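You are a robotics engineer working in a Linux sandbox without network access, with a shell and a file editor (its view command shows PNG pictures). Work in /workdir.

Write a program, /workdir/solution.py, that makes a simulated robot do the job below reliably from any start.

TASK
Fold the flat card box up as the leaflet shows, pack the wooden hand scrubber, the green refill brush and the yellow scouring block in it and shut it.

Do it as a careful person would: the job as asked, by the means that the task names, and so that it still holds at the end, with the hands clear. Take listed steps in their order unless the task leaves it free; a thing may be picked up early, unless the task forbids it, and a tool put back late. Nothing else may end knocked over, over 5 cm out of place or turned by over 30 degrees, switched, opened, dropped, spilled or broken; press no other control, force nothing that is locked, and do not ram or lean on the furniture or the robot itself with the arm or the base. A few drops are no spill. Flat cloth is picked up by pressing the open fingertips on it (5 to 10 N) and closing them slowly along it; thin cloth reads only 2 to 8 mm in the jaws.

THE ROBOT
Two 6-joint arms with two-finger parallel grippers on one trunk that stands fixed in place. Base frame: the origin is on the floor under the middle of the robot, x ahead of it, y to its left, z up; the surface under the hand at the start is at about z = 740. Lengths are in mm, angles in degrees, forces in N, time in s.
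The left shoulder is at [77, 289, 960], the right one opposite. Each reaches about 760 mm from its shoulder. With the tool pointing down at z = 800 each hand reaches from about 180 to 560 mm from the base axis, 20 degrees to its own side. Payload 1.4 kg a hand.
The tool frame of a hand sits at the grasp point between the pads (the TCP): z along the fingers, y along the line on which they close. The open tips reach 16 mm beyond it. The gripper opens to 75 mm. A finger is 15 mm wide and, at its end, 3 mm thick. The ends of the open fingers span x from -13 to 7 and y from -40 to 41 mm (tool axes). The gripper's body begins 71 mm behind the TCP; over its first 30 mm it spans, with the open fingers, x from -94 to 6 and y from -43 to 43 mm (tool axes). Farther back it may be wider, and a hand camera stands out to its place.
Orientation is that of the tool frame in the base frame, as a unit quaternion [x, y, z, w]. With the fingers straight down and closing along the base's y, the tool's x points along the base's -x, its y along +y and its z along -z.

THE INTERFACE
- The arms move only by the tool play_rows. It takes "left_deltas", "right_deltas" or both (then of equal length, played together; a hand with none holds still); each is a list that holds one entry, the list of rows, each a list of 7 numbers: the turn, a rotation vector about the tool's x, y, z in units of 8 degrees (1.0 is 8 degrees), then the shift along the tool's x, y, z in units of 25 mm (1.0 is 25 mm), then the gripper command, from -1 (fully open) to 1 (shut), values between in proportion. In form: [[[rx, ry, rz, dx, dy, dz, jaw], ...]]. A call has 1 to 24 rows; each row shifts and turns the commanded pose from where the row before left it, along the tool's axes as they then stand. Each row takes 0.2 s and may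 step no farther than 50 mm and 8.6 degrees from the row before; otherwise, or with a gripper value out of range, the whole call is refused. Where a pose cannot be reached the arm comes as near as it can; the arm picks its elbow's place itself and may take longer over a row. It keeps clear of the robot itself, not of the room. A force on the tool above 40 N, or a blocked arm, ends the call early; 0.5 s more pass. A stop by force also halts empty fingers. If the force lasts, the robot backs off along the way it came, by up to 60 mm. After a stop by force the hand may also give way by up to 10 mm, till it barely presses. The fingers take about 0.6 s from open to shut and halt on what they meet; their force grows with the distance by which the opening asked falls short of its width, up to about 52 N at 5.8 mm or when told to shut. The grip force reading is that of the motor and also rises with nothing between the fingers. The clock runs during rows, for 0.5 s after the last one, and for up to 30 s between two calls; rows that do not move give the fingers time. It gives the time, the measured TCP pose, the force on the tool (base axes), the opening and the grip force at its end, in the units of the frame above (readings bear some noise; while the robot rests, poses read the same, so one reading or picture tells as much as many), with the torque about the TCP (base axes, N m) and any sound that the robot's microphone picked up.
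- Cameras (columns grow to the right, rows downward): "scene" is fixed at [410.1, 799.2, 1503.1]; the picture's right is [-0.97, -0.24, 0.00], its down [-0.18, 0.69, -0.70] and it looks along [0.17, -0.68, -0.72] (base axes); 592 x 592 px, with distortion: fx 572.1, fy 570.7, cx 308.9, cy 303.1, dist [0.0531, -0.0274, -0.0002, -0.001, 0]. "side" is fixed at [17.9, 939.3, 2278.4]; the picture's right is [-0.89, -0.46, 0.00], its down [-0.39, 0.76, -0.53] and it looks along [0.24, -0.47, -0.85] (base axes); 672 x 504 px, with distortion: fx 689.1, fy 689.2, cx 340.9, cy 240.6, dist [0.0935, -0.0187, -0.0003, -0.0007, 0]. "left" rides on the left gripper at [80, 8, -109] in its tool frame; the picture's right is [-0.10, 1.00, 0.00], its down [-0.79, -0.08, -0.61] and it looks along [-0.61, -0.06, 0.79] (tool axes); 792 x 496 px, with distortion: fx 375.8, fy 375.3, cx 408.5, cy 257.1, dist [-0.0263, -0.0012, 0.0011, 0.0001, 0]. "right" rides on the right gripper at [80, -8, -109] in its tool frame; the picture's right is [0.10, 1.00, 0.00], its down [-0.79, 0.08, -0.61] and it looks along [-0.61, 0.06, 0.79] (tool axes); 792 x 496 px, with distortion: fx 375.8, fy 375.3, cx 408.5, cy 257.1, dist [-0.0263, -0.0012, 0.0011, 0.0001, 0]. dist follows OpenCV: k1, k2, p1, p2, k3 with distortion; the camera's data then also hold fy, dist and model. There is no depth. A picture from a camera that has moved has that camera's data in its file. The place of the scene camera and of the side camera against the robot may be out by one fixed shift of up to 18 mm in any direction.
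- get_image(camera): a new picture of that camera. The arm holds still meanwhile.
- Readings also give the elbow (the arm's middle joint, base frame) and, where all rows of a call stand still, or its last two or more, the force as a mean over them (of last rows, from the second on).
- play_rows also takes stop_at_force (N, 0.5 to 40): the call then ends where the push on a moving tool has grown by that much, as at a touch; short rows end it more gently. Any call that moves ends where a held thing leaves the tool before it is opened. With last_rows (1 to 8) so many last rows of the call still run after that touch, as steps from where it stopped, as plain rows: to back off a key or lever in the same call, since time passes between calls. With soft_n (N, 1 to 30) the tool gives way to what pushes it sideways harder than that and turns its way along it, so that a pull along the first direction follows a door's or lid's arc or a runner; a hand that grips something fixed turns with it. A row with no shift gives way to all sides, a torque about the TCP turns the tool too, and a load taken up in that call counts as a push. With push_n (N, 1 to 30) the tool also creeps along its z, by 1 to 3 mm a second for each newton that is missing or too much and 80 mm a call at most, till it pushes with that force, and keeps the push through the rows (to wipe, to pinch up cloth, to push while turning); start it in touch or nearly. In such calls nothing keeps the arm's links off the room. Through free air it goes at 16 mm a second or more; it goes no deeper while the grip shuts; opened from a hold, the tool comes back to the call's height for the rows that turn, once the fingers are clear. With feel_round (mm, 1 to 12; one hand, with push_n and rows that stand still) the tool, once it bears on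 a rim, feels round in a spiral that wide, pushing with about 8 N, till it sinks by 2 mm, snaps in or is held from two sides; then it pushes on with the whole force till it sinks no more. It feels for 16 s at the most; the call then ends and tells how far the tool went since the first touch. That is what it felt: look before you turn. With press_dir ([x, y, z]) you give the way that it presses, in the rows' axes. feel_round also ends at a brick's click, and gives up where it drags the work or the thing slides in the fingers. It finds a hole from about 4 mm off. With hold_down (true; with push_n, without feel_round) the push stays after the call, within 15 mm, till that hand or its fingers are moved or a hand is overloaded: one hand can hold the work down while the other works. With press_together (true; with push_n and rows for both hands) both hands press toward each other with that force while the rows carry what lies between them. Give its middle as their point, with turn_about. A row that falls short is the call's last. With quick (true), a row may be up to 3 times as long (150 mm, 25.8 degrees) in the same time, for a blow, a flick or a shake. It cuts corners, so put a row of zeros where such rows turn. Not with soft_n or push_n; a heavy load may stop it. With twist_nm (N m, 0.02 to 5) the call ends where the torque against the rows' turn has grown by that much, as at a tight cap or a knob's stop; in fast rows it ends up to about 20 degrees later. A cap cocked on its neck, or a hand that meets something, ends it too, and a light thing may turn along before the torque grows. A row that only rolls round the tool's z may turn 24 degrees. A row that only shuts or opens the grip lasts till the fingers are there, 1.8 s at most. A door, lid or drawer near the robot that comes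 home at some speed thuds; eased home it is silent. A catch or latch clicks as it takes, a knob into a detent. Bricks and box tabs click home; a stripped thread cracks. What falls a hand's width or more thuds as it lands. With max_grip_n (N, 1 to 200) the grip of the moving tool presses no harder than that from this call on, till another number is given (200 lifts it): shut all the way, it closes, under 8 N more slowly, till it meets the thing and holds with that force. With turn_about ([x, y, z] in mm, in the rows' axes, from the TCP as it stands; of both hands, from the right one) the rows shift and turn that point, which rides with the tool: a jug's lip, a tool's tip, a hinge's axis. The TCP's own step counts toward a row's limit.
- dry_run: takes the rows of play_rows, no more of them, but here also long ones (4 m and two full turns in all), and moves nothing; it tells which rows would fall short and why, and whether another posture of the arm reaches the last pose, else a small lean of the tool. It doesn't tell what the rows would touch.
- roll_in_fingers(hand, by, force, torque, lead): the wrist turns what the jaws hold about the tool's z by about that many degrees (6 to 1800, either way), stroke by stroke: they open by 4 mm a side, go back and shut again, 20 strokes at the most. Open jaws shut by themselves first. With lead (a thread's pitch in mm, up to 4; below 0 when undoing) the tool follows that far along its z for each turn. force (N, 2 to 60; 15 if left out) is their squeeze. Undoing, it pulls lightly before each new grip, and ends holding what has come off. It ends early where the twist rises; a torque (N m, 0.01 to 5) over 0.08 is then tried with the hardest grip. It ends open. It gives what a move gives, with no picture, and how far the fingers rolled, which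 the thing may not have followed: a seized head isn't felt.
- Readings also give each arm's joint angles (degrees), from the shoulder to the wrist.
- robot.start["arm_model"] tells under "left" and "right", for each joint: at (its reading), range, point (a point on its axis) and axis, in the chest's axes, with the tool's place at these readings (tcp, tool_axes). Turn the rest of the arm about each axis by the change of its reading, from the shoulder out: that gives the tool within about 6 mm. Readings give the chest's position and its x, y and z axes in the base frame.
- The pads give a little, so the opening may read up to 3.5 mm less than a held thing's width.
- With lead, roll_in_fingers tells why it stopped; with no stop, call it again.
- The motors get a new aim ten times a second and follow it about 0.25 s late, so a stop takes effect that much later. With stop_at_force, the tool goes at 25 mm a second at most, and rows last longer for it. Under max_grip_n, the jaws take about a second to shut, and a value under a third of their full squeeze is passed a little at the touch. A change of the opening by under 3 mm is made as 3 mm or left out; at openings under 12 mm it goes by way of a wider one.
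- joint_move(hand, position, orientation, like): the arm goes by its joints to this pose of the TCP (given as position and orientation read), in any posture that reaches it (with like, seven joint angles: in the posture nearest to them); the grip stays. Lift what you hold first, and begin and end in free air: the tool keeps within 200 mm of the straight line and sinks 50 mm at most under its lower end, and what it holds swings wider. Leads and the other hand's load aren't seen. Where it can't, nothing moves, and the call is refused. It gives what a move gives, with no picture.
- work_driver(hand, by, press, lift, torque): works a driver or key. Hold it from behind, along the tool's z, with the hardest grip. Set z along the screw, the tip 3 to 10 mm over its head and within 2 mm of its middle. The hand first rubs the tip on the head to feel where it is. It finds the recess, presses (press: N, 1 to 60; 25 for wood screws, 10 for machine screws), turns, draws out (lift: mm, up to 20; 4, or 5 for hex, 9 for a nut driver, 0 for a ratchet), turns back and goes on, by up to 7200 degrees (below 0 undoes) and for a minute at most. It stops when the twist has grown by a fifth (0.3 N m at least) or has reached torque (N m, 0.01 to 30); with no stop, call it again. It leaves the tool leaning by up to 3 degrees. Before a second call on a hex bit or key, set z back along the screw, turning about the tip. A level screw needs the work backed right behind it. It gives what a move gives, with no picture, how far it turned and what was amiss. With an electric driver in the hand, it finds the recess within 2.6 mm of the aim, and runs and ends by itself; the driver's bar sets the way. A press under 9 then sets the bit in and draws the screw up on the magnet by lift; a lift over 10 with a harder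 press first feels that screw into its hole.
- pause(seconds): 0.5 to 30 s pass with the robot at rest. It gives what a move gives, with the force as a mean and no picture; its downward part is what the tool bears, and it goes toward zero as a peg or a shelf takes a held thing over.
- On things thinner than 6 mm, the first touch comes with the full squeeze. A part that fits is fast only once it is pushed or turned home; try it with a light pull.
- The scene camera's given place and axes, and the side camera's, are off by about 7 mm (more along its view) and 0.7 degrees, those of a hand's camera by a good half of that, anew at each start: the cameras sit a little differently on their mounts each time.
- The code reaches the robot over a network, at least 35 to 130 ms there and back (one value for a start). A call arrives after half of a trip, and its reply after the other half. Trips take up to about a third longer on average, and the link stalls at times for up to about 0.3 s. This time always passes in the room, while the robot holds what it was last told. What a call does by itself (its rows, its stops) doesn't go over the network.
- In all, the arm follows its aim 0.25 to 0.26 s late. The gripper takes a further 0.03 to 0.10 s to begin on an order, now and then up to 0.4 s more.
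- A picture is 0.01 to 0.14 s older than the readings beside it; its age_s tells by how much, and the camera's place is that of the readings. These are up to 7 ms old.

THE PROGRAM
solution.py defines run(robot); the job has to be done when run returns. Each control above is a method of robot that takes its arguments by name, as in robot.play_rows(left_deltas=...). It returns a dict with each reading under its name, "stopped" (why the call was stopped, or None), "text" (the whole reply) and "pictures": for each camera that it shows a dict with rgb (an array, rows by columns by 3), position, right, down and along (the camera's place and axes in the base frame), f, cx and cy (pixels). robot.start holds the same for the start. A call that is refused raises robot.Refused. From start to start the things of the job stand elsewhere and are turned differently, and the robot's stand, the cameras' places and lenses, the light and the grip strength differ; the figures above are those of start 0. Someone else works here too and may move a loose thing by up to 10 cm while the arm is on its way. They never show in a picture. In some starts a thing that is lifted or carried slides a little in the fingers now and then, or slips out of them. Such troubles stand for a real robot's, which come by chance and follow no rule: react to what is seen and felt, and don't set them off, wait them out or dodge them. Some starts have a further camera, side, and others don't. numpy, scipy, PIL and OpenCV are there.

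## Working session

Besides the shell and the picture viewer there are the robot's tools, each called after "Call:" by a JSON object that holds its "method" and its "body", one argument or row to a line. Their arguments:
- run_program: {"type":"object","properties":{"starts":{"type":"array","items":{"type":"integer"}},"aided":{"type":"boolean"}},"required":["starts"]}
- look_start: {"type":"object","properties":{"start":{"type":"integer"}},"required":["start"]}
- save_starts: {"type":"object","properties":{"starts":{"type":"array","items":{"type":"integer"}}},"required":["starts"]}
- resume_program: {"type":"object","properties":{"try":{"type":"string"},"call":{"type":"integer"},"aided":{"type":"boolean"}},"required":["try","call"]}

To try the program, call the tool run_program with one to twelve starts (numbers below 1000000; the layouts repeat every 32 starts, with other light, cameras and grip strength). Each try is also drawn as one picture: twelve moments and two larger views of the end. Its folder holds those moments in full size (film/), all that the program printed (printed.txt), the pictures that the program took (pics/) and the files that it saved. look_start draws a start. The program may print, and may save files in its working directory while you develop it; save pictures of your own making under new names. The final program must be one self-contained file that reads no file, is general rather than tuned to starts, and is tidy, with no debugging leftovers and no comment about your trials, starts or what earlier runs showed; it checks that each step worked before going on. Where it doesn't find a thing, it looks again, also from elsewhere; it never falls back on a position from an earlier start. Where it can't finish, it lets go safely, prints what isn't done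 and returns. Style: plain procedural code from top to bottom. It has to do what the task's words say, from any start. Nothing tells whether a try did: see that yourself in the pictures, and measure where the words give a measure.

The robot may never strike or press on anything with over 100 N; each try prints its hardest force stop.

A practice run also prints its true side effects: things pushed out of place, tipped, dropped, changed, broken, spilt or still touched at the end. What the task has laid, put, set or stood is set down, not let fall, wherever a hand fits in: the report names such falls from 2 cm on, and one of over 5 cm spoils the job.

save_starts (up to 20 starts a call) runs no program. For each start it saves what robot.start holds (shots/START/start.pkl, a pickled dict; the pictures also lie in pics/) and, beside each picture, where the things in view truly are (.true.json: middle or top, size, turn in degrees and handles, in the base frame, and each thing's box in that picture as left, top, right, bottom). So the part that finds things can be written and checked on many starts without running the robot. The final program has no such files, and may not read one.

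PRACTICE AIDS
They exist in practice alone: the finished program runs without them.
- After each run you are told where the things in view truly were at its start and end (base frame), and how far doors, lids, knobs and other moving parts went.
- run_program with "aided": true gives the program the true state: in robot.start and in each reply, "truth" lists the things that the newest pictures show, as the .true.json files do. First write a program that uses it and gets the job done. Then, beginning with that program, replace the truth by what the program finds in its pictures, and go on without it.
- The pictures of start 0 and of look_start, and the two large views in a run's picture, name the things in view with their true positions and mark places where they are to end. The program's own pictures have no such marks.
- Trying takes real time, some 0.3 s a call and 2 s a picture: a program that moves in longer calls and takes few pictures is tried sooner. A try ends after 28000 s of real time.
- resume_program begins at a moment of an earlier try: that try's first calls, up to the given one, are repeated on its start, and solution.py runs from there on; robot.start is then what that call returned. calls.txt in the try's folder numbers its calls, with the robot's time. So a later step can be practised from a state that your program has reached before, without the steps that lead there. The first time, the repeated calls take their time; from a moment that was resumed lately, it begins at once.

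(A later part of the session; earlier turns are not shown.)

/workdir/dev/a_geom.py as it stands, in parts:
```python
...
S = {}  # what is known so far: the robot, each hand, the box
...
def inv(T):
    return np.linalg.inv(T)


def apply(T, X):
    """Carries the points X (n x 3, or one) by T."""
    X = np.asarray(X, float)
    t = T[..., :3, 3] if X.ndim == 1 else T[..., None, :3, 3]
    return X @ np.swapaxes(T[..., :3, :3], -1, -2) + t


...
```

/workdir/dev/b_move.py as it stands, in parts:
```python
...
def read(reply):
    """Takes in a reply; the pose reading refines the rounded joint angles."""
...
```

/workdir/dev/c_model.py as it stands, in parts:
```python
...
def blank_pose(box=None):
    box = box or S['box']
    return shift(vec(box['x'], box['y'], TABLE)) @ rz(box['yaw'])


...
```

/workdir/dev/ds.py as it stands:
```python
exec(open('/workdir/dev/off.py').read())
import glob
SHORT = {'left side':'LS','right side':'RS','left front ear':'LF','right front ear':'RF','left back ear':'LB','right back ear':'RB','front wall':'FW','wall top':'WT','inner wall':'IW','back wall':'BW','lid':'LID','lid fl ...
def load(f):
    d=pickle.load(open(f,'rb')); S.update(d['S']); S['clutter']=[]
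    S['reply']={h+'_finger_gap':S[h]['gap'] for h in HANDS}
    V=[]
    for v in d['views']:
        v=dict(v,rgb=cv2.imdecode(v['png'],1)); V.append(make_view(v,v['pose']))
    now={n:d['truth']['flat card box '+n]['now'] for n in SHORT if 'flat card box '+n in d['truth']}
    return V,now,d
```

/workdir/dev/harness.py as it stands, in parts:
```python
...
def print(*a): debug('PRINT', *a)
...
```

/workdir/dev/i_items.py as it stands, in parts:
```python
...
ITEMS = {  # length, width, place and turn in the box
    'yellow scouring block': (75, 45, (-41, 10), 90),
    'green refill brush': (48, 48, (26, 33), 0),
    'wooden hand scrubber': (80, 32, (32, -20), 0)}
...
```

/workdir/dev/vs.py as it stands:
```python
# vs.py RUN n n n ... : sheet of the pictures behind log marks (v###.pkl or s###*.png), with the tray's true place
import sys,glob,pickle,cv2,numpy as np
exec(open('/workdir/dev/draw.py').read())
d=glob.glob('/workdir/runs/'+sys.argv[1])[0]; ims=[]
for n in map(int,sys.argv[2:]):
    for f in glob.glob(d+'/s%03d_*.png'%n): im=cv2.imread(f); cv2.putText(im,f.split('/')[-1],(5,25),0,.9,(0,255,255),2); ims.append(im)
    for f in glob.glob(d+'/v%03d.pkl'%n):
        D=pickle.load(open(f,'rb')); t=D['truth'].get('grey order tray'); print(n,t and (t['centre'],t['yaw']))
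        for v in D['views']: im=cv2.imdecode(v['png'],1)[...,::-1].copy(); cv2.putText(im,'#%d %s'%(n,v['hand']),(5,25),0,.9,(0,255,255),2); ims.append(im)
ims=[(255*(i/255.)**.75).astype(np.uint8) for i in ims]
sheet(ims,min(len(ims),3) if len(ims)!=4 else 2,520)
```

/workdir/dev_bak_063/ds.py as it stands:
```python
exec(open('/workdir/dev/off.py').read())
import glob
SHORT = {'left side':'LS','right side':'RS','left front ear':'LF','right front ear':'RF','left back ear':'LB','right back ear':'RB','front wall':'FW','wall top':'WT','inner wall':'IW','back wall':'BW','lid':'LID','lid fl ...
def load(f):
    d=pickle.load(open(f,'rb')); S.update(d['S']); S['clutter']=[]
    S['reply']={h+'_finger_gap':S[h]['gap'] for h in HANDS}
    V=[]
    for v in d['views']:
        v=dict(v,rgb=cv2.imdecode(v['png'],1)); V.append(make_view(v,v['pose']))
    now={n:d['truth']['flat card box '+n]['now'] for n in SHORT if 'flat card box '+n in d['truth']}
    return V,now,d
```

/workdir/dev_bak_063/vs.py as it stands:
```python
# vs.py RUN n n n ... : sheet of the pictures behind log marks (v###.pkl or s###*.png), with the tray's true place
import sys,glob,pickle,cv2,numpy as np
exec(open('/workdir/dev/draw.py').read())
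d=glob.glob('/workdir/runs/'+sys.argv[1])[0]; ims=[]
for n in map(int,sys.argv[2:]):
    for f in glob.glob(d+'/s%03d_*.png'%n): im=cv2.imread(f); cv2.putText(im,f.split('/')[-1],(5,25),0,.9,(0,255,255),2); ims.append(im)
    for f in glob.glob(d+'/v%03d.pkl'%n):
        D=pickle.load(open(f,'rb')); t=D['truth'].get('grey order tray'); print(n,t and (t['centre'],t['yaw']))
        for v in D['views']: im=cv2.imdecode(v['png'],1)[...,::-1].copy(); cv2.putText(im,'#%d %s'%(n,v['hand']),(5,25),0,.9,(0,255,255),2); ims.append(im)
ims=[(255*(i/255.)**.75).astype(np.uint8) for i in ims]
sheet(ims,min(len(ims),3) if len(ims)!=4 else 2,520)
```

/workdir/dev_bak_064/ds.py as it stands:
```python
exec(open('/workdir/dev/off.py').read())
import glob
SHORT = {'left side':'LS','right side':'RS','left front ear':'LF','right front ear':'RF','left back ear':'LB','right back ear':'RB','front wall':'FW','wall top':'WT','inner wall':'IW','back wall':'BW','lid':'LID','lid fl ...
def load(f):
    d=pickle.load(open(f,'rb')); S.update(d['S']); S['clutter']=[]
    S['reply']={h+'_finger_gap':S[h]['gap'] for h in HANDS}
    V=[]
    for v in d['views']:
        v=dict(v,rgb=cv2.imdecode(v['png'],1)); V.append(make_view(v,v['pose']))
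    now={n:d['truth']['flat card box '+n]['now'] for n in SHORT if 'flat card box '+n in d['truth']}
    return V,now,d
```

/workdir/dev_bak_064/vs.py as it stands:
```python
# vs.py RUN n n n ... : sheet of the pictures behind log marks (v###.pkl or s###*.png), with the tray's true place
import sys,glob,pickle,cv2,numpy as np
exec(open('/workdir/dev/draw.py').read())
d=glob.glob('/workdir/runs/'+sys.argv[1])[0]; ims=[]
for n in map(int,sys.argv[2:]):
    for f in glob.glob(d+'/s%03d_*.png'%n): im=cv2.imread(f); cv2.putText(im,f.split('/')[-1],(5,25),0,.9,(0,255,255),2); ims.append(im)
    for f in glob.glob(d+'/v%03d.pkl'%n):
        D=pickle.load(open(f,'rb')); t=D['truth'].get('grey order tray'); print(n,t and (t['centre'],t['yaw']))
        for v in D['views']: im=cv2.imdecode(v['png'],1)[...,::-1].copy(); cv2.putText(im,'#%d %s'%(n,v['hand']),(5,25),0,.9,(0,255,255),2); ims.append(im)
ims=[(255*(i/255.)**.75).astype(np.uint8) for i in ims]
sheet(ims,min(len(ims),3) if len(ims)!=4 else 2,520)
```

```bash
cd /workdir; grep -v "^  place\|cal view" runs/065_start101/log.txt | sed 's/ \[[-0-9. Nr]*\]\( \[[-0-9. Nr]*\]\)\{3,\}/ ../' | cut -c1-230 | sed -n '/CHECKPOINT 5/,$p' | head -150
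```

```text
CHECKPOINT 5 1013.3 real 1438 cpu 70 ['226672', '206412']
  in place left lid wing -3.04
  route ..
  carry left left side [30.  -0.1  8.8  0.5] 4 -0.01
  #39 glance left 77/84 at 387 108 -35 err [-3.9 -1.4  0.4  0.3]
 ..    led tip [-97.3  33.   70. ] F [-1. -4.  1.]
  #40 look 0.97 at 297 153 -84 err [-2.4  2.   0.   0.4] LS=90 RS=90 LF=83(90) RF=89 LB=90(87) RB=94(90) FW=90 WT=84(81) IW=96 BW=35
== left lid wing 167 left [   7.9    0.4    0.7 -212.9   38.2    0.4] -0.87
  #41 glance right 61/64 at 301 155 -84 err [ 1.1  3.9 -0.3  0.4]
    holds tip [ 14.3 173.3   7.2] F [ 6. -1. 26.]
  #42 glance left 37/55 at 299 154 -84 err [-0.5  2.7  0.2  0.3]
    table tip [-140.   213.    -1.3] F [-1. -2.  8.]
    bears tip [-134.7  212.2   -0.3] F [-10.   2.   2.]
    pried tip [-157.3  209.2   27.2] F [ 0.  6. -1.]
    table tip [-145.3  217.9    0.4] F [-1. -1.  7.]
    bears tip [-126.3  212.8    2.1] F [-5.  7.  0.]
 ..    over tip [-60.3 209.8   9.6] F [-1.  0.  3.]
  #43 look 0.86 at 298 153 -84 err [-1.9  0.8 -0.  -0.1] LS=90 RS=90 LF=83(90) RF=89 LB=90(87) RB=94(90) FW=90 WT=84(81) IW=96 BW=35 LW=91
  in place right lid wing -6.07
  route ..
  carry left left side [30.  -0.7  8.6  1. ] 2 -0.01
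  #44 glance left 70/79 at 295 152 -84 err [-5.2  0.4 -0.1 -0.1]
 [0N 2.1] [0N 2.1]    led tip [-96.   30.5  68.5] F [-0.  4. -0.]
  #45 look 0.88 at 270 191 -92 err [-3.5  2.1 -0.1  0.4] LS=90 RS=90 LF=83(90) RF=89 LB=90(87) RB=94(90) FW=90 WT=84(81) IW=96 BW=35 LW=93
== right lid wing 167 right [ 16.   15.   -0.2 202.5  36.8   5.5] -0.91
  #46 glance left 49/58 at 273 189 -92 err [-1.3 -0.1  0.1  0.3]
    holds tip [-17.9 229.6   2.6] F [-5.  1. 25.]
  #47 glance right 44/47 at 275 191 -92 err [ 0.8  2.6 -0.1  0.4]
    table tip [142.1 202.5   1.8] F [-0.  1.  8.]
    bears tip [137.3 199.2   1.2] F [17. -7.  2.]
    pried tip [156.4 202.4  29.7] F [-5.  6. -0.]
    table tip [143.1 201.5   0.6] F [ 5. -7.  7.]
    bears tip [133.1 202.7   0.4] F [ 7. -6.  2.]
 ..    over tip [ 58.1 205.5  12.4] F [-4.  4.  3.]
  #48 look 0.93 at 271 190 -92 err [-2.6  0.9  0.4 -0.3] LS=90 RS=90 LF=83(90) RF=89 LB=90(87) RB=94(90) FW=90 WT=84(81) IW=96 BW=34 LW=93 RW=88
CHECKPOINT 6 1259.2 real 1785 cpu 86 ['226672', '206460']
  in place base -4.0
  route ..
  carry left left side [30.   0.8  6.2  0.4] 4 -0.0
  #49 glance left 58/66 at 268 189 -91 err [-5.2  0.1  0.6 -0.3]
 ..    led tip [-93.5  28.2  70.5] F [-2.  1. -1.]
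  #50 look 0.96 at 393 114 -8 err [-1.5  3.4  0.2 -0.8] LS=90 RS=90 LF=83(90) RF=89 LB=90(86) RB=94 FW=90 WT=84(81) IW=96 BW=32 LW=89(92) RW=93
== base 0 left left side [30.  -0.2 -0.1 -0.5] -0.47
  #51 glance left 31/33 at 391 111 -7 err [-3.7  1.3  1.2 -1.3]
 [0N 2.1] [0N 2.1]    led tip [-97.1   0.6  31.1] F [-2.  3.  1.]
  #52 look 0.79 at 390 115 -7 err [-3.1  0.9 -0.3] LS=90 RS=90 LF=83(90) RF=89 LB=90(86) RB=94 FW=90 WT=84(81) IW=96 BW=33 LW=89(92) RW=93
CHECKPOINT 7 1359.8 real 1927 cpu 98 ['226672', '206460']
== lid flap 0 left [18.  -2.5 27.7  0.2] -0.66
  #53 glance right 60/98 at 391 116 -6 err [-2.3  2.3  0.5]
    holds tip [-7.7  5.   8.8] F [ 1. -2. 26.]
  #54 glance left 87/107 at 392 116 -7 err [-1.6  1.7 -0.7]
 ..    led tip [  5.2 151.8 189.2] F [-4.  1. -2.]
  #55 look 0.86 at 392 116 -6 err [-1.4 -0.2 -0.2] LS=90 RS=90 LF=83(90) RF=89 LB=90 RB=94 FW=90 WT=84(81) IW=96 BW=39 LID=28 FL=45 LW=93 RW=89
CHECKPOINT 8 1431.8 real 2050 cpu 102 ['226672', '206460']
spot yellow scouring block 0 0
spot yellow scouring block 0.95 [528.4 -56.3]
== pack yellow scouring block right [-13.1  -0.3  49.6 -51.1  -0. ] -0.03
  glance at yellow scouring block 0.97 [2.3 3.1] 0.3749880648907228
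    down -2.2 gap 70.9 tip [ 157.2 -153.3    3.2] F [ 1. -1.  4.]
    grip 44.5 tip [ 157.6 -152.6    3.6] F [2. 2. 4.]
  ODD None stopped in row 6 (right hand): the held thing left the tool; the commanded pose is now the measured one []
PRINT the yellow scouring block has slipped from the fingers
  #56 look 0.93 at 392 117 -6 err [-1.2  0.9  0. ] LS=90 RS=90 LF=83(90) RF=89 LB=90(87) RB=94 FW=90 WT=84(81) IW=96 BW=41 LID=26 FL=46 LW=90 RW=91
spot green refill brush 0 0
spot green refill brush 0.9 [ 591.4 -113.9]
== pack green refill brush right [-26.4  -1.9   7.9  54.9   0. ] -0.13
  glance at green refill brush 0.91 [1.5 1.6] -61.371768483135995
    down -4.0 gap 75.0 tip [ 220.9 -209.4    3.5] F [-4. -2.  4.]
    grip 46.4 tip [ 219.3 -206.6    3. ] F [-3. -1.  4.]
  #57 glance right 33/44 at 392 116 -6 err [-1.2  0.4  0.1]
    down 0.8 gap 46.4 tip [25.5 34.6  7.5] F [-1. -2.  5.]
    packed 0.93 tip [25.  30.4 71. ] F [-0. -0. -2.]
spot wooden hand scrubber 0 0
spot wooden hand scrubber 0.9 [ 652.8 -173.8]
== pack wooden hand scrubber right [-35.3  -1.4 -63.2  36.8  -0.1] -0.22
  glance at wooden hand scrubber 0.92 [ -3.9 -12.4] -0.08878561850441696
    down -4.8 gap 57.8 tip [ 283.4 -279.7    3.1] F [ 1. -0.  3.]
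    grip 31.2 tip [ 283.1 -278.9    2.8] F [ 1. -0.  3.]
  #58 glance right 70/87 at 390 120 -6 err [-2.3  2.3  0.6]
    down 0.3 gap 31.2 tip [ 25.7 -17.6   7.3] F [-1. -0.  5.]
    packed 0.00 tip [ 26. -22.  72.] F [-1. -1. -3.]
PRINT the wooden hand scrubber is not to be seen at its place
  #59 look 0.90 at 391 119 -6 err [-1.8  0.1 -0.2] LS=90 RS=90 LF=83(90) RF=89 LB=90(87) RB=94 FW=90 WT=84(81) IW=96 BW=39 LID=27 FL=46 LW=90 RW=90
spot wooden hand scrubber 0 0
spot wooden hand scrubber 0.6 [355.7  39.2]
spot wooden hand scrubber 0.82 [436.8  94.9]
== pack wooden hand scrubber left [ -5.    0.  -68.  -80.8   0. ] -0.0
spot yellow scouring block 0 0
spot yellow scouring block 0.96 [533.7 -65.3]
== pack yellow scouring block right [-13.6  -0.1  14.3 -25.   -0. ] -0.03
  glance at yellow scouring block 0.96 [1.2 1.7] -0.06909243747135496
    down -2.4 gap 71.1 tip [ 163.9 -165.9    3. ] F [1. 1. 4.]
    grip 44.5 tip [ 163.7 -165.2    3.5] F [-1.  0.  3.]
  #60 glance right 35/37 at 385 126 -7 err [ 1.5 -1.8  1. ]
    down 17.8 gap 44.1 tip [-42.8   7.4  22.1] F [ 2.  3. 13.]
    packed 0.98 tip [-42.3   6.5  64.7] F [-2. -6. -1.]
CHECKPOINT 9 1638.0 real 2300 cpu 115 ['226672', '206752']
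== lid 0 left [-5.3  0.7  0.1] [  0.    0.1   0.1 -29.8] -0.48
  #61 glance right 59/63 at 383 130 -8 err [-1.1  2.4  0.3]
    holds tip [ -4.2 -91.2   0.9] F [-5. -6. 22.]
  #62 glance left 54/74 at 381 128 -8 err [-2.5 -0.2  0.1]
 [k0.3 0.3N] [k0.7 0.0N] [k1.0 0.0N] [k1.3 0.9N] [k1.7 1.4N] [k2.0 2.1N]    lid tip [-0.4 31.6 80.4] F [-3. -0.  3.]
    k2.25 1.1N back [ 0.  -2.  -2.2] tip [ -2.1 -80.4 107.6] F [-4. -5.  1.]
    k2.50 1.9N back [ 0.1 -2.7 -2.4] tip [ -2.2 -79.4 104.4] F [-1. -4. -0.]
    k2.75 2.6N back [ 0.2 -3.3 -2.6] tip [ -2.5 -76.7 101.2] F [-2. -6.  0.]
    k3.00 2.7N back [ 0.2 -3.2 -2.7] tip [ -2.1 -73.8  96.3] F [-1. -4. -2.]
    k3.25 3.3N back [ 0.2 -3.7 -2.9] tip [ -2.8 -72.2  90.6] F [-2. -5.  1.]
    k3.50 3.8N back [ 0.3 -4.2 -3.4] tip [ -2.4 -69.9  90.5] F [-1. -6. -1.]
    k3.75 3.6N back [ 0.4 -4.1 -3.7] tip [ -2.4 -66.9  87.7] F [-1. -5. -2.]
    k4.00 3.6N back [ 0.4 -4.1 -4. ] tip [ -2.5 -65.7  84. ] F [ 1. -3. -2.]
    k4.25 3.3N back [ 0.6 -4.  -4.8] tip [ -1.3 -66.2  78.3] F [-1. -3. -2.]
    k4.50 3.1N back [ 0.7 -4.1 -5.7] tip [ -1.9 -67.9  71.4] F [-1. -3. -3.]
    k4.75 3.3N back [ 0.8 -4.5 -6.6] tip [ -1.8 -67.9  64.7] F [-0. -3. -3.]
    k5.00 3.5N back [ 1.  -4.9 -7.7] tip [ -2.  -69.   56.6] F [-2. -4. -5.]
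 [k5.4 6.8N] [k5.6 8.2N] [k5.8 9.7N] [k6.0 9.9N]    lid tip [ 0.1 23.3 58.3] F [ 2. -1.  8.]
PRINT the lid does not go down
  #63 look 0.85 at 378 111 -7 err [-1.6  1.3  0.1] LS=90 RS=90 LF=83(90) RF=89 LB=90 RB=94 FW=90 WT=84(81) IW=96 BW=51 LID=48 FL=7(0) LW=93 RW=91
== lid 0 left [ 0.1  0.9 -0. ] [ -0.1   0.1  -0.1 -30.1] -0.45
  #64 glance right 53/71 at 378 113 -7 err [-1.7  3.3  0.9]
    holds tip [  1.1 -90.5   1.8] F [-3. -3. 17.]
  #65 glance left 61/85 at 376 112 -7 err [-3.5  2.4  0.2]
 [k0.3 0.0N] [k0.7 0.1N] [k1.0 1.5N] [k1.3 3.1N] [k1.7 4.2N] [k2.0 1.8N]    lid tip [-1.8 33.3 77.1] F [-0. -0. -2.]
    k2.25 0.2N back [ 0.1 -1.  -1.6] tip [ -0.5 -75.3 124.2] F [-2. -4. -1.]
    k2.50 0.0N back [ 0.1 -0.9 -1.4] tip [  0.3 -78.2 115.2] F [ 3.  2. -0.]
    k2.75 0.6N back [ 0.1 -1.1 -1.3] tip [ -0.7 -76.1 107.2] F [-2. -4.  2.]
    k3.00 1.8N back [ 0.  -2.  -1.2] tip [ -0.2 -74.2  99.4] F [-4. -7.  2.]
    k3.25 3.5N back [ 0.  -3.5 -1.2] tip [  0.  -71.7  97.5] F [-4. -9.  3.]
    k3.50 5.7N back [-0.  -5.4 -1.1] tip [  1.4 -60.   97.4] F [-3. -7.  3.]
    k3.75 4.3N back [-0.  -4.2 -1.2] tip [  1.9 -57.8  94.9] F [-0. -1.  4.]
    k4.00 3.7N back [ 0.  -3.6 -1.1] tip [  1.4 -58.4  90.7] F [-3. -7.  2.]
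    k4.25 3.4N back [-0.  -3.2 -0.9] tip [  1.3 -61.3  83.9] F [ 1. -1.  3.]
    k4.50 3.2N back [-0.1 -2.8 -0.9] tip [  1.2 -65.3  74.9] F [ 1. -1.  3.]
    k4.75 3.0N back [-0.1 -2.5 -0.7] tip [  1.3 -63.2  71.2] F [-3. -4.  3.]
    k5.00 2.9N back [-0.1 -2.3 -0.6] tip [  1.5 -64.1  63.1] F [-3. -5.  2.]
 [k5.4 4.2N] [k5.6 3.4N] [k5.8 3.1N] [k6.0 3.4N]    lid tip [ 0.5 28.  57.5] F [-1.  2.  8.]
  #66 look 0.67 at 377 114 -7 err [-3.2  0.2 -0.1] LS=90 RS=90 LF=83(90) RF=89 LB=90 RB=94 FW=90 WT=84(81) IW=96 BW=51 LID=52 FL=45(-23) LW=94(90) RW=87
== lid 0 left [0.  0.4 0.1] [  0.1   0.3   0.  -30. ] -0.46
  #67 glance right 57/67 at 377 118 -7 err [-3.9  4.4  0.4]
    holds tip [ -4.7 -88.7   1.5] F [-4. -5. 20.]
  #68 glance left 50/89 at 377 117 -6 err [-3.3  2.5  0.8]
 [k0.3 0.5N] [k0.7 0.2N] [k1.0 6.2N] [k1.3 2.4N] [k1.7 1.1N] [k2.0 0.8N]    lid tip [-0.9 33.7 78.6] F [ 4.  1. -1.]
    k2.25 0.0N back [ 0.1 -0.4 -0.6] tip [  0.5 -76.  110. ] F [-2. -0.  2.]
    k2.50 0.0N back [ 0.2 -0.4 -0.5] tip [  0.2 -74.7 107.1] F [-3. -3.  0.]
    k2.75 0.1N back [ 0.2 -0.5 -0.4] tip [  1.4 -72.4 103.7] F [-3. -1.  0.]
    k3.00 0.0N back [ 0.2 -0.6 -0.5] tip [  1.1 -67.9 101.2] F [ 0. -1.  1.]
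    k3.25 0.0N back [ 0.1 -0.6 -0.5] tip [  0.  -66.6  97.7] F [-3. -3. -1.]
    k3.50 0.0N back [ 0.2 -0.6 -0.6] tip [ -0.  -66.   93.5] F [-4. -3. -0.]
    k3.75 0.1N back [ 0.3 -0.6 -0.7] tip [  0.5 -62.7  92.2] F [-0. -1. -1.]
    k4.00 0.4N back [ 0.3 -0.9 -0.8] tip [  0.7 -61.8  90.3] F [-2. -3.  0.]
    k4.25 0.1N back [ 0.3 -0.9 -1.2] tip [ -1.1 -62.9  80.2] F [-2. -3.  0.]
```

```bash
cd /workdir; cat dev/e_pack.py dev/i_items.py
```

```text
# ---------------------------------------------------------------- packing

def in_box(lies):
    return (np.abs(apply(inv(blank_pose()), lies[:3, 3])[:2]) < (90, 68)).all()


def things_distance(points, but):
    """From the outlines of the other things."""
    least = 1e3
    for name, (length, width, *_) in ITEMS.items():
        if name != but:
            radius = width / 2 * (length == width)
            X = np.abs(apply(inv(S[name]), points)[..., :2]) - [length / 2 - radius, width / 2 - radius]
            least = np.minimum(least, norm(np.maximum(X, 0)) - radius)
    return least


def wide_gap(name, lies):
    return ITEMS[name][1] + (16 if in_box(lies) else 26)


def item_poses(name, lies, P):
    """The grasp, down on what the thing lies on, there and where it is to go, and the thing's pose there. The
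    parameters: the tool's lean along the thing and across it, its roll at either place, which for a thing that is
    not round is one of two, and how far toward an end it grips."""
    length, width, place, yaw = ITEMS[name]
    rolls = P[..., 2:4] if length == width else 180. * (np.abs(P[..., 2:4]) > 90)
    height = np.abs(P[..., 0]) / 11 + wide_gap(name, lies) / 2 * np.abs(sind(P[..., 1]))
    grasp = shift(vec(P[..., 4] * (length - width), 0, height)) @ ry(P[..., 0]) @ rx(P[..., 1]) @ DOWN @ shift(-TIP)
    packed = blank_pose() @ shift([*place, CARD]) @ rz(yaw + rolls[..., 1])
    return lies @ rz(rolls[..., 0]) @ grasp, packed @ grasp, packed


def plan_item(h, name, lies):
    gap = wide_gap(name, lies)

    def poses(P):
        take, put, _ = item_poses(name, lies, P)
        return np.concatenate([take, shift(35 * UP) @ take, shift(72 * UP) @ put, put], -3)

    def cost(P):
        take = item_poses(name, lies, P)[0]
        tips, elbow = apply(take, TIP + np.outer([-1, 1], [0, gap / 2 + 2, 0])), joints(h, take)[:, 2]
        return (((P / [80, 15, 1e4, 1e4, 1])**2).sum(1) + np.maximum(7 - things_distance(tips, name).min(1), 0) / 4
                + np.maximum(42 - elbow, 0) / 14)

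    P, value = plan_stroke(h, poses, [gap, gap, ITEMS[name][1], ITEMS[name][1] + 12], None, (-45, -12, -180, -180, -.55),
                           (45, 12, 180, 180, .55), cost, ['tray'])
    return value, h, P


def shove_poses(name, goal, P):
    """The shut fingertips behind a thing, and where they have pushed it to the goal. The parameters: leans and roll."""
    lies = S[name]
    way = (goal - lies[:3, 3]) / norm(goal - lies[:3, 3])
    half = (prism(*ITEMS[name][:2], 0, 20) @ lies[:3, :3].T @ way).max()
    behind = half + 12 + np.maximum(P[..., :2] @ way[:2], 0)[..., None] / 4
    points = np.concatenate([lies[:3, 3] - behind * way, goal - (behind - 10) * way], -2)
    return shift(points + 10 * UP) @ leaning(P) @ shift(-TIP)


def plan_shove(h, name, goal):
    P, value = plan_stroke(h, lambda P: shove_poses(name, goal, P), 0, None, (-55, -55, -180), (55, 55, 180),
                           lambda P: (norm(P[:, :2]) / 90)**2, ['tray'])
    return value, h, P


def shove(name, goal, h, P):
    start, end = shove_poses(name, goal, P[None])
    park(OTHER[h])
    travel(h, joints(h, stand_off(h, shift(25 * UP) @ start, 25)), 0)
    go(h, shift(25 * UP) @ start, exact=True)
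    go(h, start, exact=True)
    go(h, end, step=6)
    show('shoved', h, TIP, h)
    go(h, shift(35 * UP) @ between(end, start, .1))


def touch_down(h, T):
    """Lowers the hand till it bears on something. Gives its height over this pose."""
    go(h, shift(26 * UP) @ T, step=12, exact=True)
    go(h, shift(-7 * UP) @ T, step=4)
    height = (true_pose(h) - T)[2, 3]
    show('down %.1f gap %.1f' % (height, opening(h)), h)
    unload(h)
    return height


def check_grip(h, name):
    if opening(h) < 12:
        S['fallen'][name] = True
        S[name] = shift(apply(true_pose(h), TIP) * [1, 1, 0] + TABLE * UP)
        raise Setback(f'the {name} has slipped from the fingers')


def release(h, T):
    set_gap(h, opening(h) + 14)
    go(h, shift(70 * UP) @ T)


def take_hold(name, h, P):
    """Looks at the thing once more from close by and grips it low down. Later attempts are less particular."""
    length, width, *_ = ITEMS[name]
    particular = S['attempt'] % 4 < 2
    travel(h, joints(h, stand_off(h, item_poses(name, S[name], P)[0], 65)), 75)
    share, lies = spot_item(take_view(h), name, 25)
    debug('  glance at', name, round(share, 2), share and (lies - S[name])[:2, 3], share and turn_of(lies @ inv(S[name]))[2])
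    turned = 0
    if share > .55:
        turned = wrap(2 * turn_of(lies @ inv(S[name]))[2]) / 2 * (length != width)
        S[name] = shift((lies - S[name])[:3, 3]) @ S[name] @ rz(turned)
    if abs(turned) > 15 or share <= .55 and S['attempt'] % 4 < 3:
        raise Setback(f'the {name} is no longer where it was')
    take = item_poses(name, S[name], P)[0]
    if margin(joints(h, take)) < -2:
        raise Setback(f'the {name} is out of reach')
    set_gap(h, wide_gap(name, S[name]))
    if touch_down(h, take) > 11 and particular:
        raise Setback(f'a finger came down on the {name}')
    send(h, [S[h]['command']] * 10, [0], max_grip_n=25)
    show('grip %.1f' % opening(h), h)
    if abs(opening(h) - width) > (4.5 if particular else 14):
        raise Setback(f'the {name} is not between the fingers')


def pack(name, h, P):
    """Takes a thing to its place in the box; if that is not ready for it, it goes back where it lay."""
    park(OTHER[h])
    take_hold(name, h, P)
    lies = S[name]
    take, put, _ = item_poses(name, lies, P)
    try:
        go(h, shift(30 * UP) @ take, step=10)
        check_grip(h, name)
        if not in_box(lies):
            travel(h, joints(h, shift(70 * UP) @ between(take, put, .3)))
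            check_grip(h, name)
            approach(h, shift(72 * UP) @ put, 0, None)
            check_grip(h, name)
        _, put, S[name] = item_poses(name, lies, P)
        height = touch_down(h, put)
        check_grip(h, name)
        if height > 26:
            go(h, shift(72 * UP) @ put)
            raise Setback(f'the {name} could not be set down')
    except Setback:
        check_grip(h, name)
        travel(h, joints(h, shift(35 * UP) @ take))
        touch_down(h, take)
        release(h, take)
        S[name] = lies
        raise
    release(h, put)
    if name in S['fallen']:
        S['fallen'][name] = False
    S['vacant'] += [lies[:3, 3]] * (not in_box(lies))
    share, _ = spot_item(take_view(h), name, 25)
    show('packed %.2f' % share, h, TIP)
    if share < .45:
        raise Setback(f'the {name} is not to be seen at its place')


def best_grasp(name, lies):
    return max((plan_item(h, name, lies) for h in HANDS), key=first)


def pack_next(name):
    """Works on a thing and tells whether it is packed. One that has fallen into the box is put right, if the fingers
    get at it. One that no hand can take as it lies is first shoved to where another one lay."""
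    try:
        find_item(name)
    except Setback as setback:
        if not in_box(S[name]):
            raise
        print(f'{setback}; it was last over the box')
        return True
    value, h, P = best_grasp(name, S[name])
    debug('== pack', name, h, P, round(value, 2))
    if in_box(S[name]) and not (S['fallen'].get(name) and value > GOOD and S['attempt'] < 4):
        return True
    ways = [goal - S[name][:3, 3] for goal in S['vacant'] if value < GOOD + .25 * min(S['attempt'], 2)]
    for way in sorted((way for way in ways if 30 < norm(way) < 220), key=norm):
        if best_grasp(name, shift(way) @ S[name])[0] > max(value + .3, -1.2):
            shoving, *how = max((plan_shove(h, name, S[name][:3, 3] + way) for h in HANDS), key=first)
            debug('  shove', how, round(shoving, 2))
            if shoving > POOR:
                shove(name, S[name][:3, 3] + way, *how)
                S[name] = shift(way) @ S[name]
                return False
    if value < POOR:
        raise Setback(f'no hand can take the {name} into the box')
    pack(name, h, P)
    return True


# ---------------------------------------------------------------- finding the things to pack

def prism(length, width, bottom, top):
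    """The corners of a block, or points round a disc where length and width are the same."""
    a = np.arange(0, 360, 20)
    plan = vec(cosd(a), sind(a)) if length == width else np.array([(1, 1), (1, -1), (-1, -1), (-1, 1)])
    return np.vstack([np.c_[plan * [length / 2, width / 2], np.full(len(plan), z)] for z in (bottom, top)])


ITEMS = {  # length, width, place and turn in the box
    'yellow scouring block': (75, 45, (-41, 10), 90),
    'green refill brush': (48, 48, (26, 33), 0),
    'wooden hand scrubber': (80, 32, (32, -20), 0)}
NEAR = 220  # how far from where it was last known a thing may have got


def bays(marks):
    """What the hulls of the large marked regions hold besides them."""
    hulls = np.zeros(marks.shape, np.uint8)
    for outline in cv2.findContours(np.uint8(marks), cv2.RETR_EXTERNAL, cv2.CHAIN_APPROX_SIMPLE)[0]:
        if cv2.contourArea(outline) > 4000:
            cv2.fillConvexPoly(hulls, cv2.convexHull(outline), 1)
    return .9 * hulls * ~marks


def looks(view, name):
    """How far each pixel stands out as a thing does, the shape of that part, and how far off to look for it. Two
    things are yellow-green. The scrubber's bristles are dark on the tray and grey on card, and all of it is a gap in
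    the tray's grey; after a fall it may show its pale back instead."""
    shown = view['open'] > .99

    def above(image):
        return (image - np.median(image[shown])) * shown

    def lighter(image):
        image = np.where(shown, image, np.median(image[shown]))
        return (image - cv2.medianBlur((image * 45).astype(np.uint8), 151) / 45) * shown

    green, bristles = above(view['tone']) / .15, prism(70, 24, 14, 20)
    if 'scrubber' not in name:
        yield green, prism(*ITEMS[name][:2], 0, 20), np.inf
        return
    yield -lighter(view['light']) / .4, bristles, np.inf
    if name in S:
        grey = -above(view['warm'] + view['tone']) / .13
        yield grey, bristles, NEAR
        yield bays(grey > .65) * shown * (green < .65), prism(78, 30, 0, 19), 25
    if name in S['fallen']:
        yield lighter(view['light'] + view['warm']) / .2 * (green < .65), prism(77, 29, 16, 19), NEAR


def patches(view, name, within):
    """The shape looked for, and the pixels and the middle of each patch of about that size; patches are parted at
    their necks."""
    places = GRID[(norm(GRID - [430, 0, TABLE]) < 470) & (GRID[..., 0] < 760)]
    at, scale = pixels(view, places + 16 * UP), view['f'] / (view['pose'][2, 3] - TABLE)
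    for contrast, corners, reach in looks(view, name):
        for level, neck in ((.65, 3 * scale), (.65, 10 * scale), (1, 3 * scale), (1.4, 3 * scale)):
            marks = np.uint8(binary_fill_holes(contrast > level))
            apart, labels = cv2.distanceTransformWithLabels(np.uint8(cv2.distanceTransform(marks, cv2.DIST_L2, 5) < neck), cv2.DIST_L2, 5)
            labels *= marks * (apart < 1.3 * neck)
            on_table = map_coordinates(labels, [at[..., 1], at[..., 0]], order=0)
            areas = np.bincount(on_table) * 25 / np.ptp(corners[:, :2], axis=0).prod()
            for label in np.flatnonzero((areas > .45) & (areas < 2.4)):
                middle = places[on_table == label].mean(0)
                if name not in S or norm((middle - S[name][:3, 3])[:2]) < min(reach, within):
                    yield corners, *np.nonzero(labels == label), middle


def spot_item(view, name, within=np.inf):
    """How well the best patch of a view, or of those within this distance of where the thing was, has the thing's
    shape, and the thing's pose there."""
    best = 0, None
    for corners, rows, columns, (x, y, _) in patches(view, name, within):
        origin = np.array([columns.min(), rows.min()]) - 30
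        patch = np.zeros((np.ptp(rows) + 60, np.ptp(columns) + 60), np.uint8)
        patch[rows - origin[1], columns - origin[0]] = 1

        def poses(P):
            return shift(vec(P[..., 0], P[..., 1], TABLE + 4)) @ rz(P[..., 2])

        def overlap(outline):
            hull = cv2.convexHull(((outline - origin) * 16).astype(np.int32))
            drawn = cv2.fillConvexPoly(0 * patch, hull, 1, shift=4)
            return np.count_nonzero(drawn & patch) / np.count_nonzero(drawn | patch)

        P, share = search(lambda P: np.array([overlap(outline) for outline in pixels(view, apply(poses(P), corners))]),
                          (x - 8, y - 8, -100), (x + 8, y + 8, 100))
        whole = sample(view['open'], pixels(view, apply(poses(P), corners * 1.1))).min() > .99
        best = max(best, (share if whole else min(share, .6), poses(P)), key=first)
    return best


def find_item(name, views=()):
    """Finds a thing in these views, or else in new ones: of whatever looked like it, and of more and more of the
    table. One that has fallen may lie askew, so the likeliest patch near by will do. Gives the new views."""
    around = prism(130, 120, 0, 20)
    places = [(S[name][:3, 3] + around, (-15, 10, 0, 290))] if name in S else []
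    places += [((440, -170, TABLE), (-15, 10, roll, 440)) for roll in (0, 70)]
    places += [((x, y, TABLE), (-15, 15, roll, 400)) for x, y, roll in ((580, -150, 0), (300, -200, -50), (430, 150, 0))]
    new, seen, likeliest = [], [], (.62, None)
    while True:
        share, pose = max((spot_item(view, name) for view in new[-1:] or views), key=first, default=(0, None))
        debug('spot', name, round(share, 2), share and pose[:2, 3])
        if share > .8:
            break
        if share and name in S['fallen'] and norm((pose - S[name])[:3, 3]) < NEAR:
            likeliest = max(likeliest, (share, pose), key=first)
        if share > .45 and len(seen) < 4 and all(norm(pose[:3, 3] - place) > 30 for place in seen):
            seen.append(pose[:3, 3])
            places.insert(0, (seen[-1] + around, (-15, 10, 0, 330)))
        if not places:
            pose = likeliest[1]
            break
        travel('right', viewpoint('right', *places.pop(0), other_arm('right')), 0)
        new.append(take_view('right'))
    if pose is None:
        raise Setback(f'the {name} was not found')
    S[name] = pose
    return new
```

```bash
cd /workdir/dev; python3 vs.py 065_start101 59 60 61 63; cat > y2.py <<'E'
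exec(open('/workdir/dev/ds.py').read())
import sys
for n in sys.argv[2:]:
    V,now,d=load('/workdir/runs/%s/v%03d.pkl'%(sys.argv[1],int(n)))
    print(n,[(k.split()[-1],apply(inv(blank_pose()),t['centre']).round(0),round(t['yaw']-S['box']['yaw']),t['size']) for k,t in d['truth'].items() if k in ITEMS])
E
python3 y2.py 065_start101 57 58 59 60 61 62 63
```

```text
59 None
60 None
61 None
63 None
57 [('scrubber', array([ 299., -260.,   14.]), 56, [80.0, 32.0, 20.0]), ('brush', array([28., 39., 83.]), -136, [49.0, 49.0, 20.0]), ('block', array([ 163., -161.,   14.]), 49, [75.0, 45.0, 20.0])]
58 [('scrubber', array([ 50., -24.,  81.]), -1, [80.0, 32.0, 20.0]), ('brush', array([31., 39., 13.]), -137, [49.0, 49.0, 20.0]), ('block', array([ 166., -163.,   14.]), 49, [75.0, 45.0, 20.0])]
59 [('scrubber', array([ 53., -22.,  13.]), -1, [80.0, 32.0, 20.0]), ('brush', array([35., 37., 13.]), -137, [49.0, 49.0, 20.0]), ('block', array([ 167., -167.,   14.]), 49, [75.0, 45.0, 20.0])]
60 [('scrubber', array([ 43., -14.,  13.]), -3, [80.0, 32.0, 20.0]), ('brush', array([24., 44., 13.]), -139, [49.0, 49.0, 20.0]), ('block', array([-41.,   6.,  58.]), 89, [75.0, 45.0, 20.0])]
61 [('scrubber', array([ 50., -20.,  13.]), -2, [80.0, 32.0, 20.0]), ('brush', array([30., 38., 13.]), -138, [49.0, 49.0, 20.0]), ('block', array([-38.,   6.,  13.]), 89, [75.0, 45.0, 20.0])]
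62 [('scrubber', array([ 53., -23.,  13.]), -1, [80.0, 32.0, 20.0]), ('brush', array([33., 34., 13.]), -137, [49.0, 49.0, 20.0]), ('block', array([-35.,   2.,  13.]), 90, [75.0, 45.0, 20.0])]
63 [('scrubber', array([ 54., -37.,  13.]), 0, [80.0, 32.0, 20.0]), ('brush', array([32., 21., 13.]), -136, [49.0, 49.0, 20.0]), ('block', array([-36., -13.,  13.]), 91, [75.0, 45.0, 20.0])]
```

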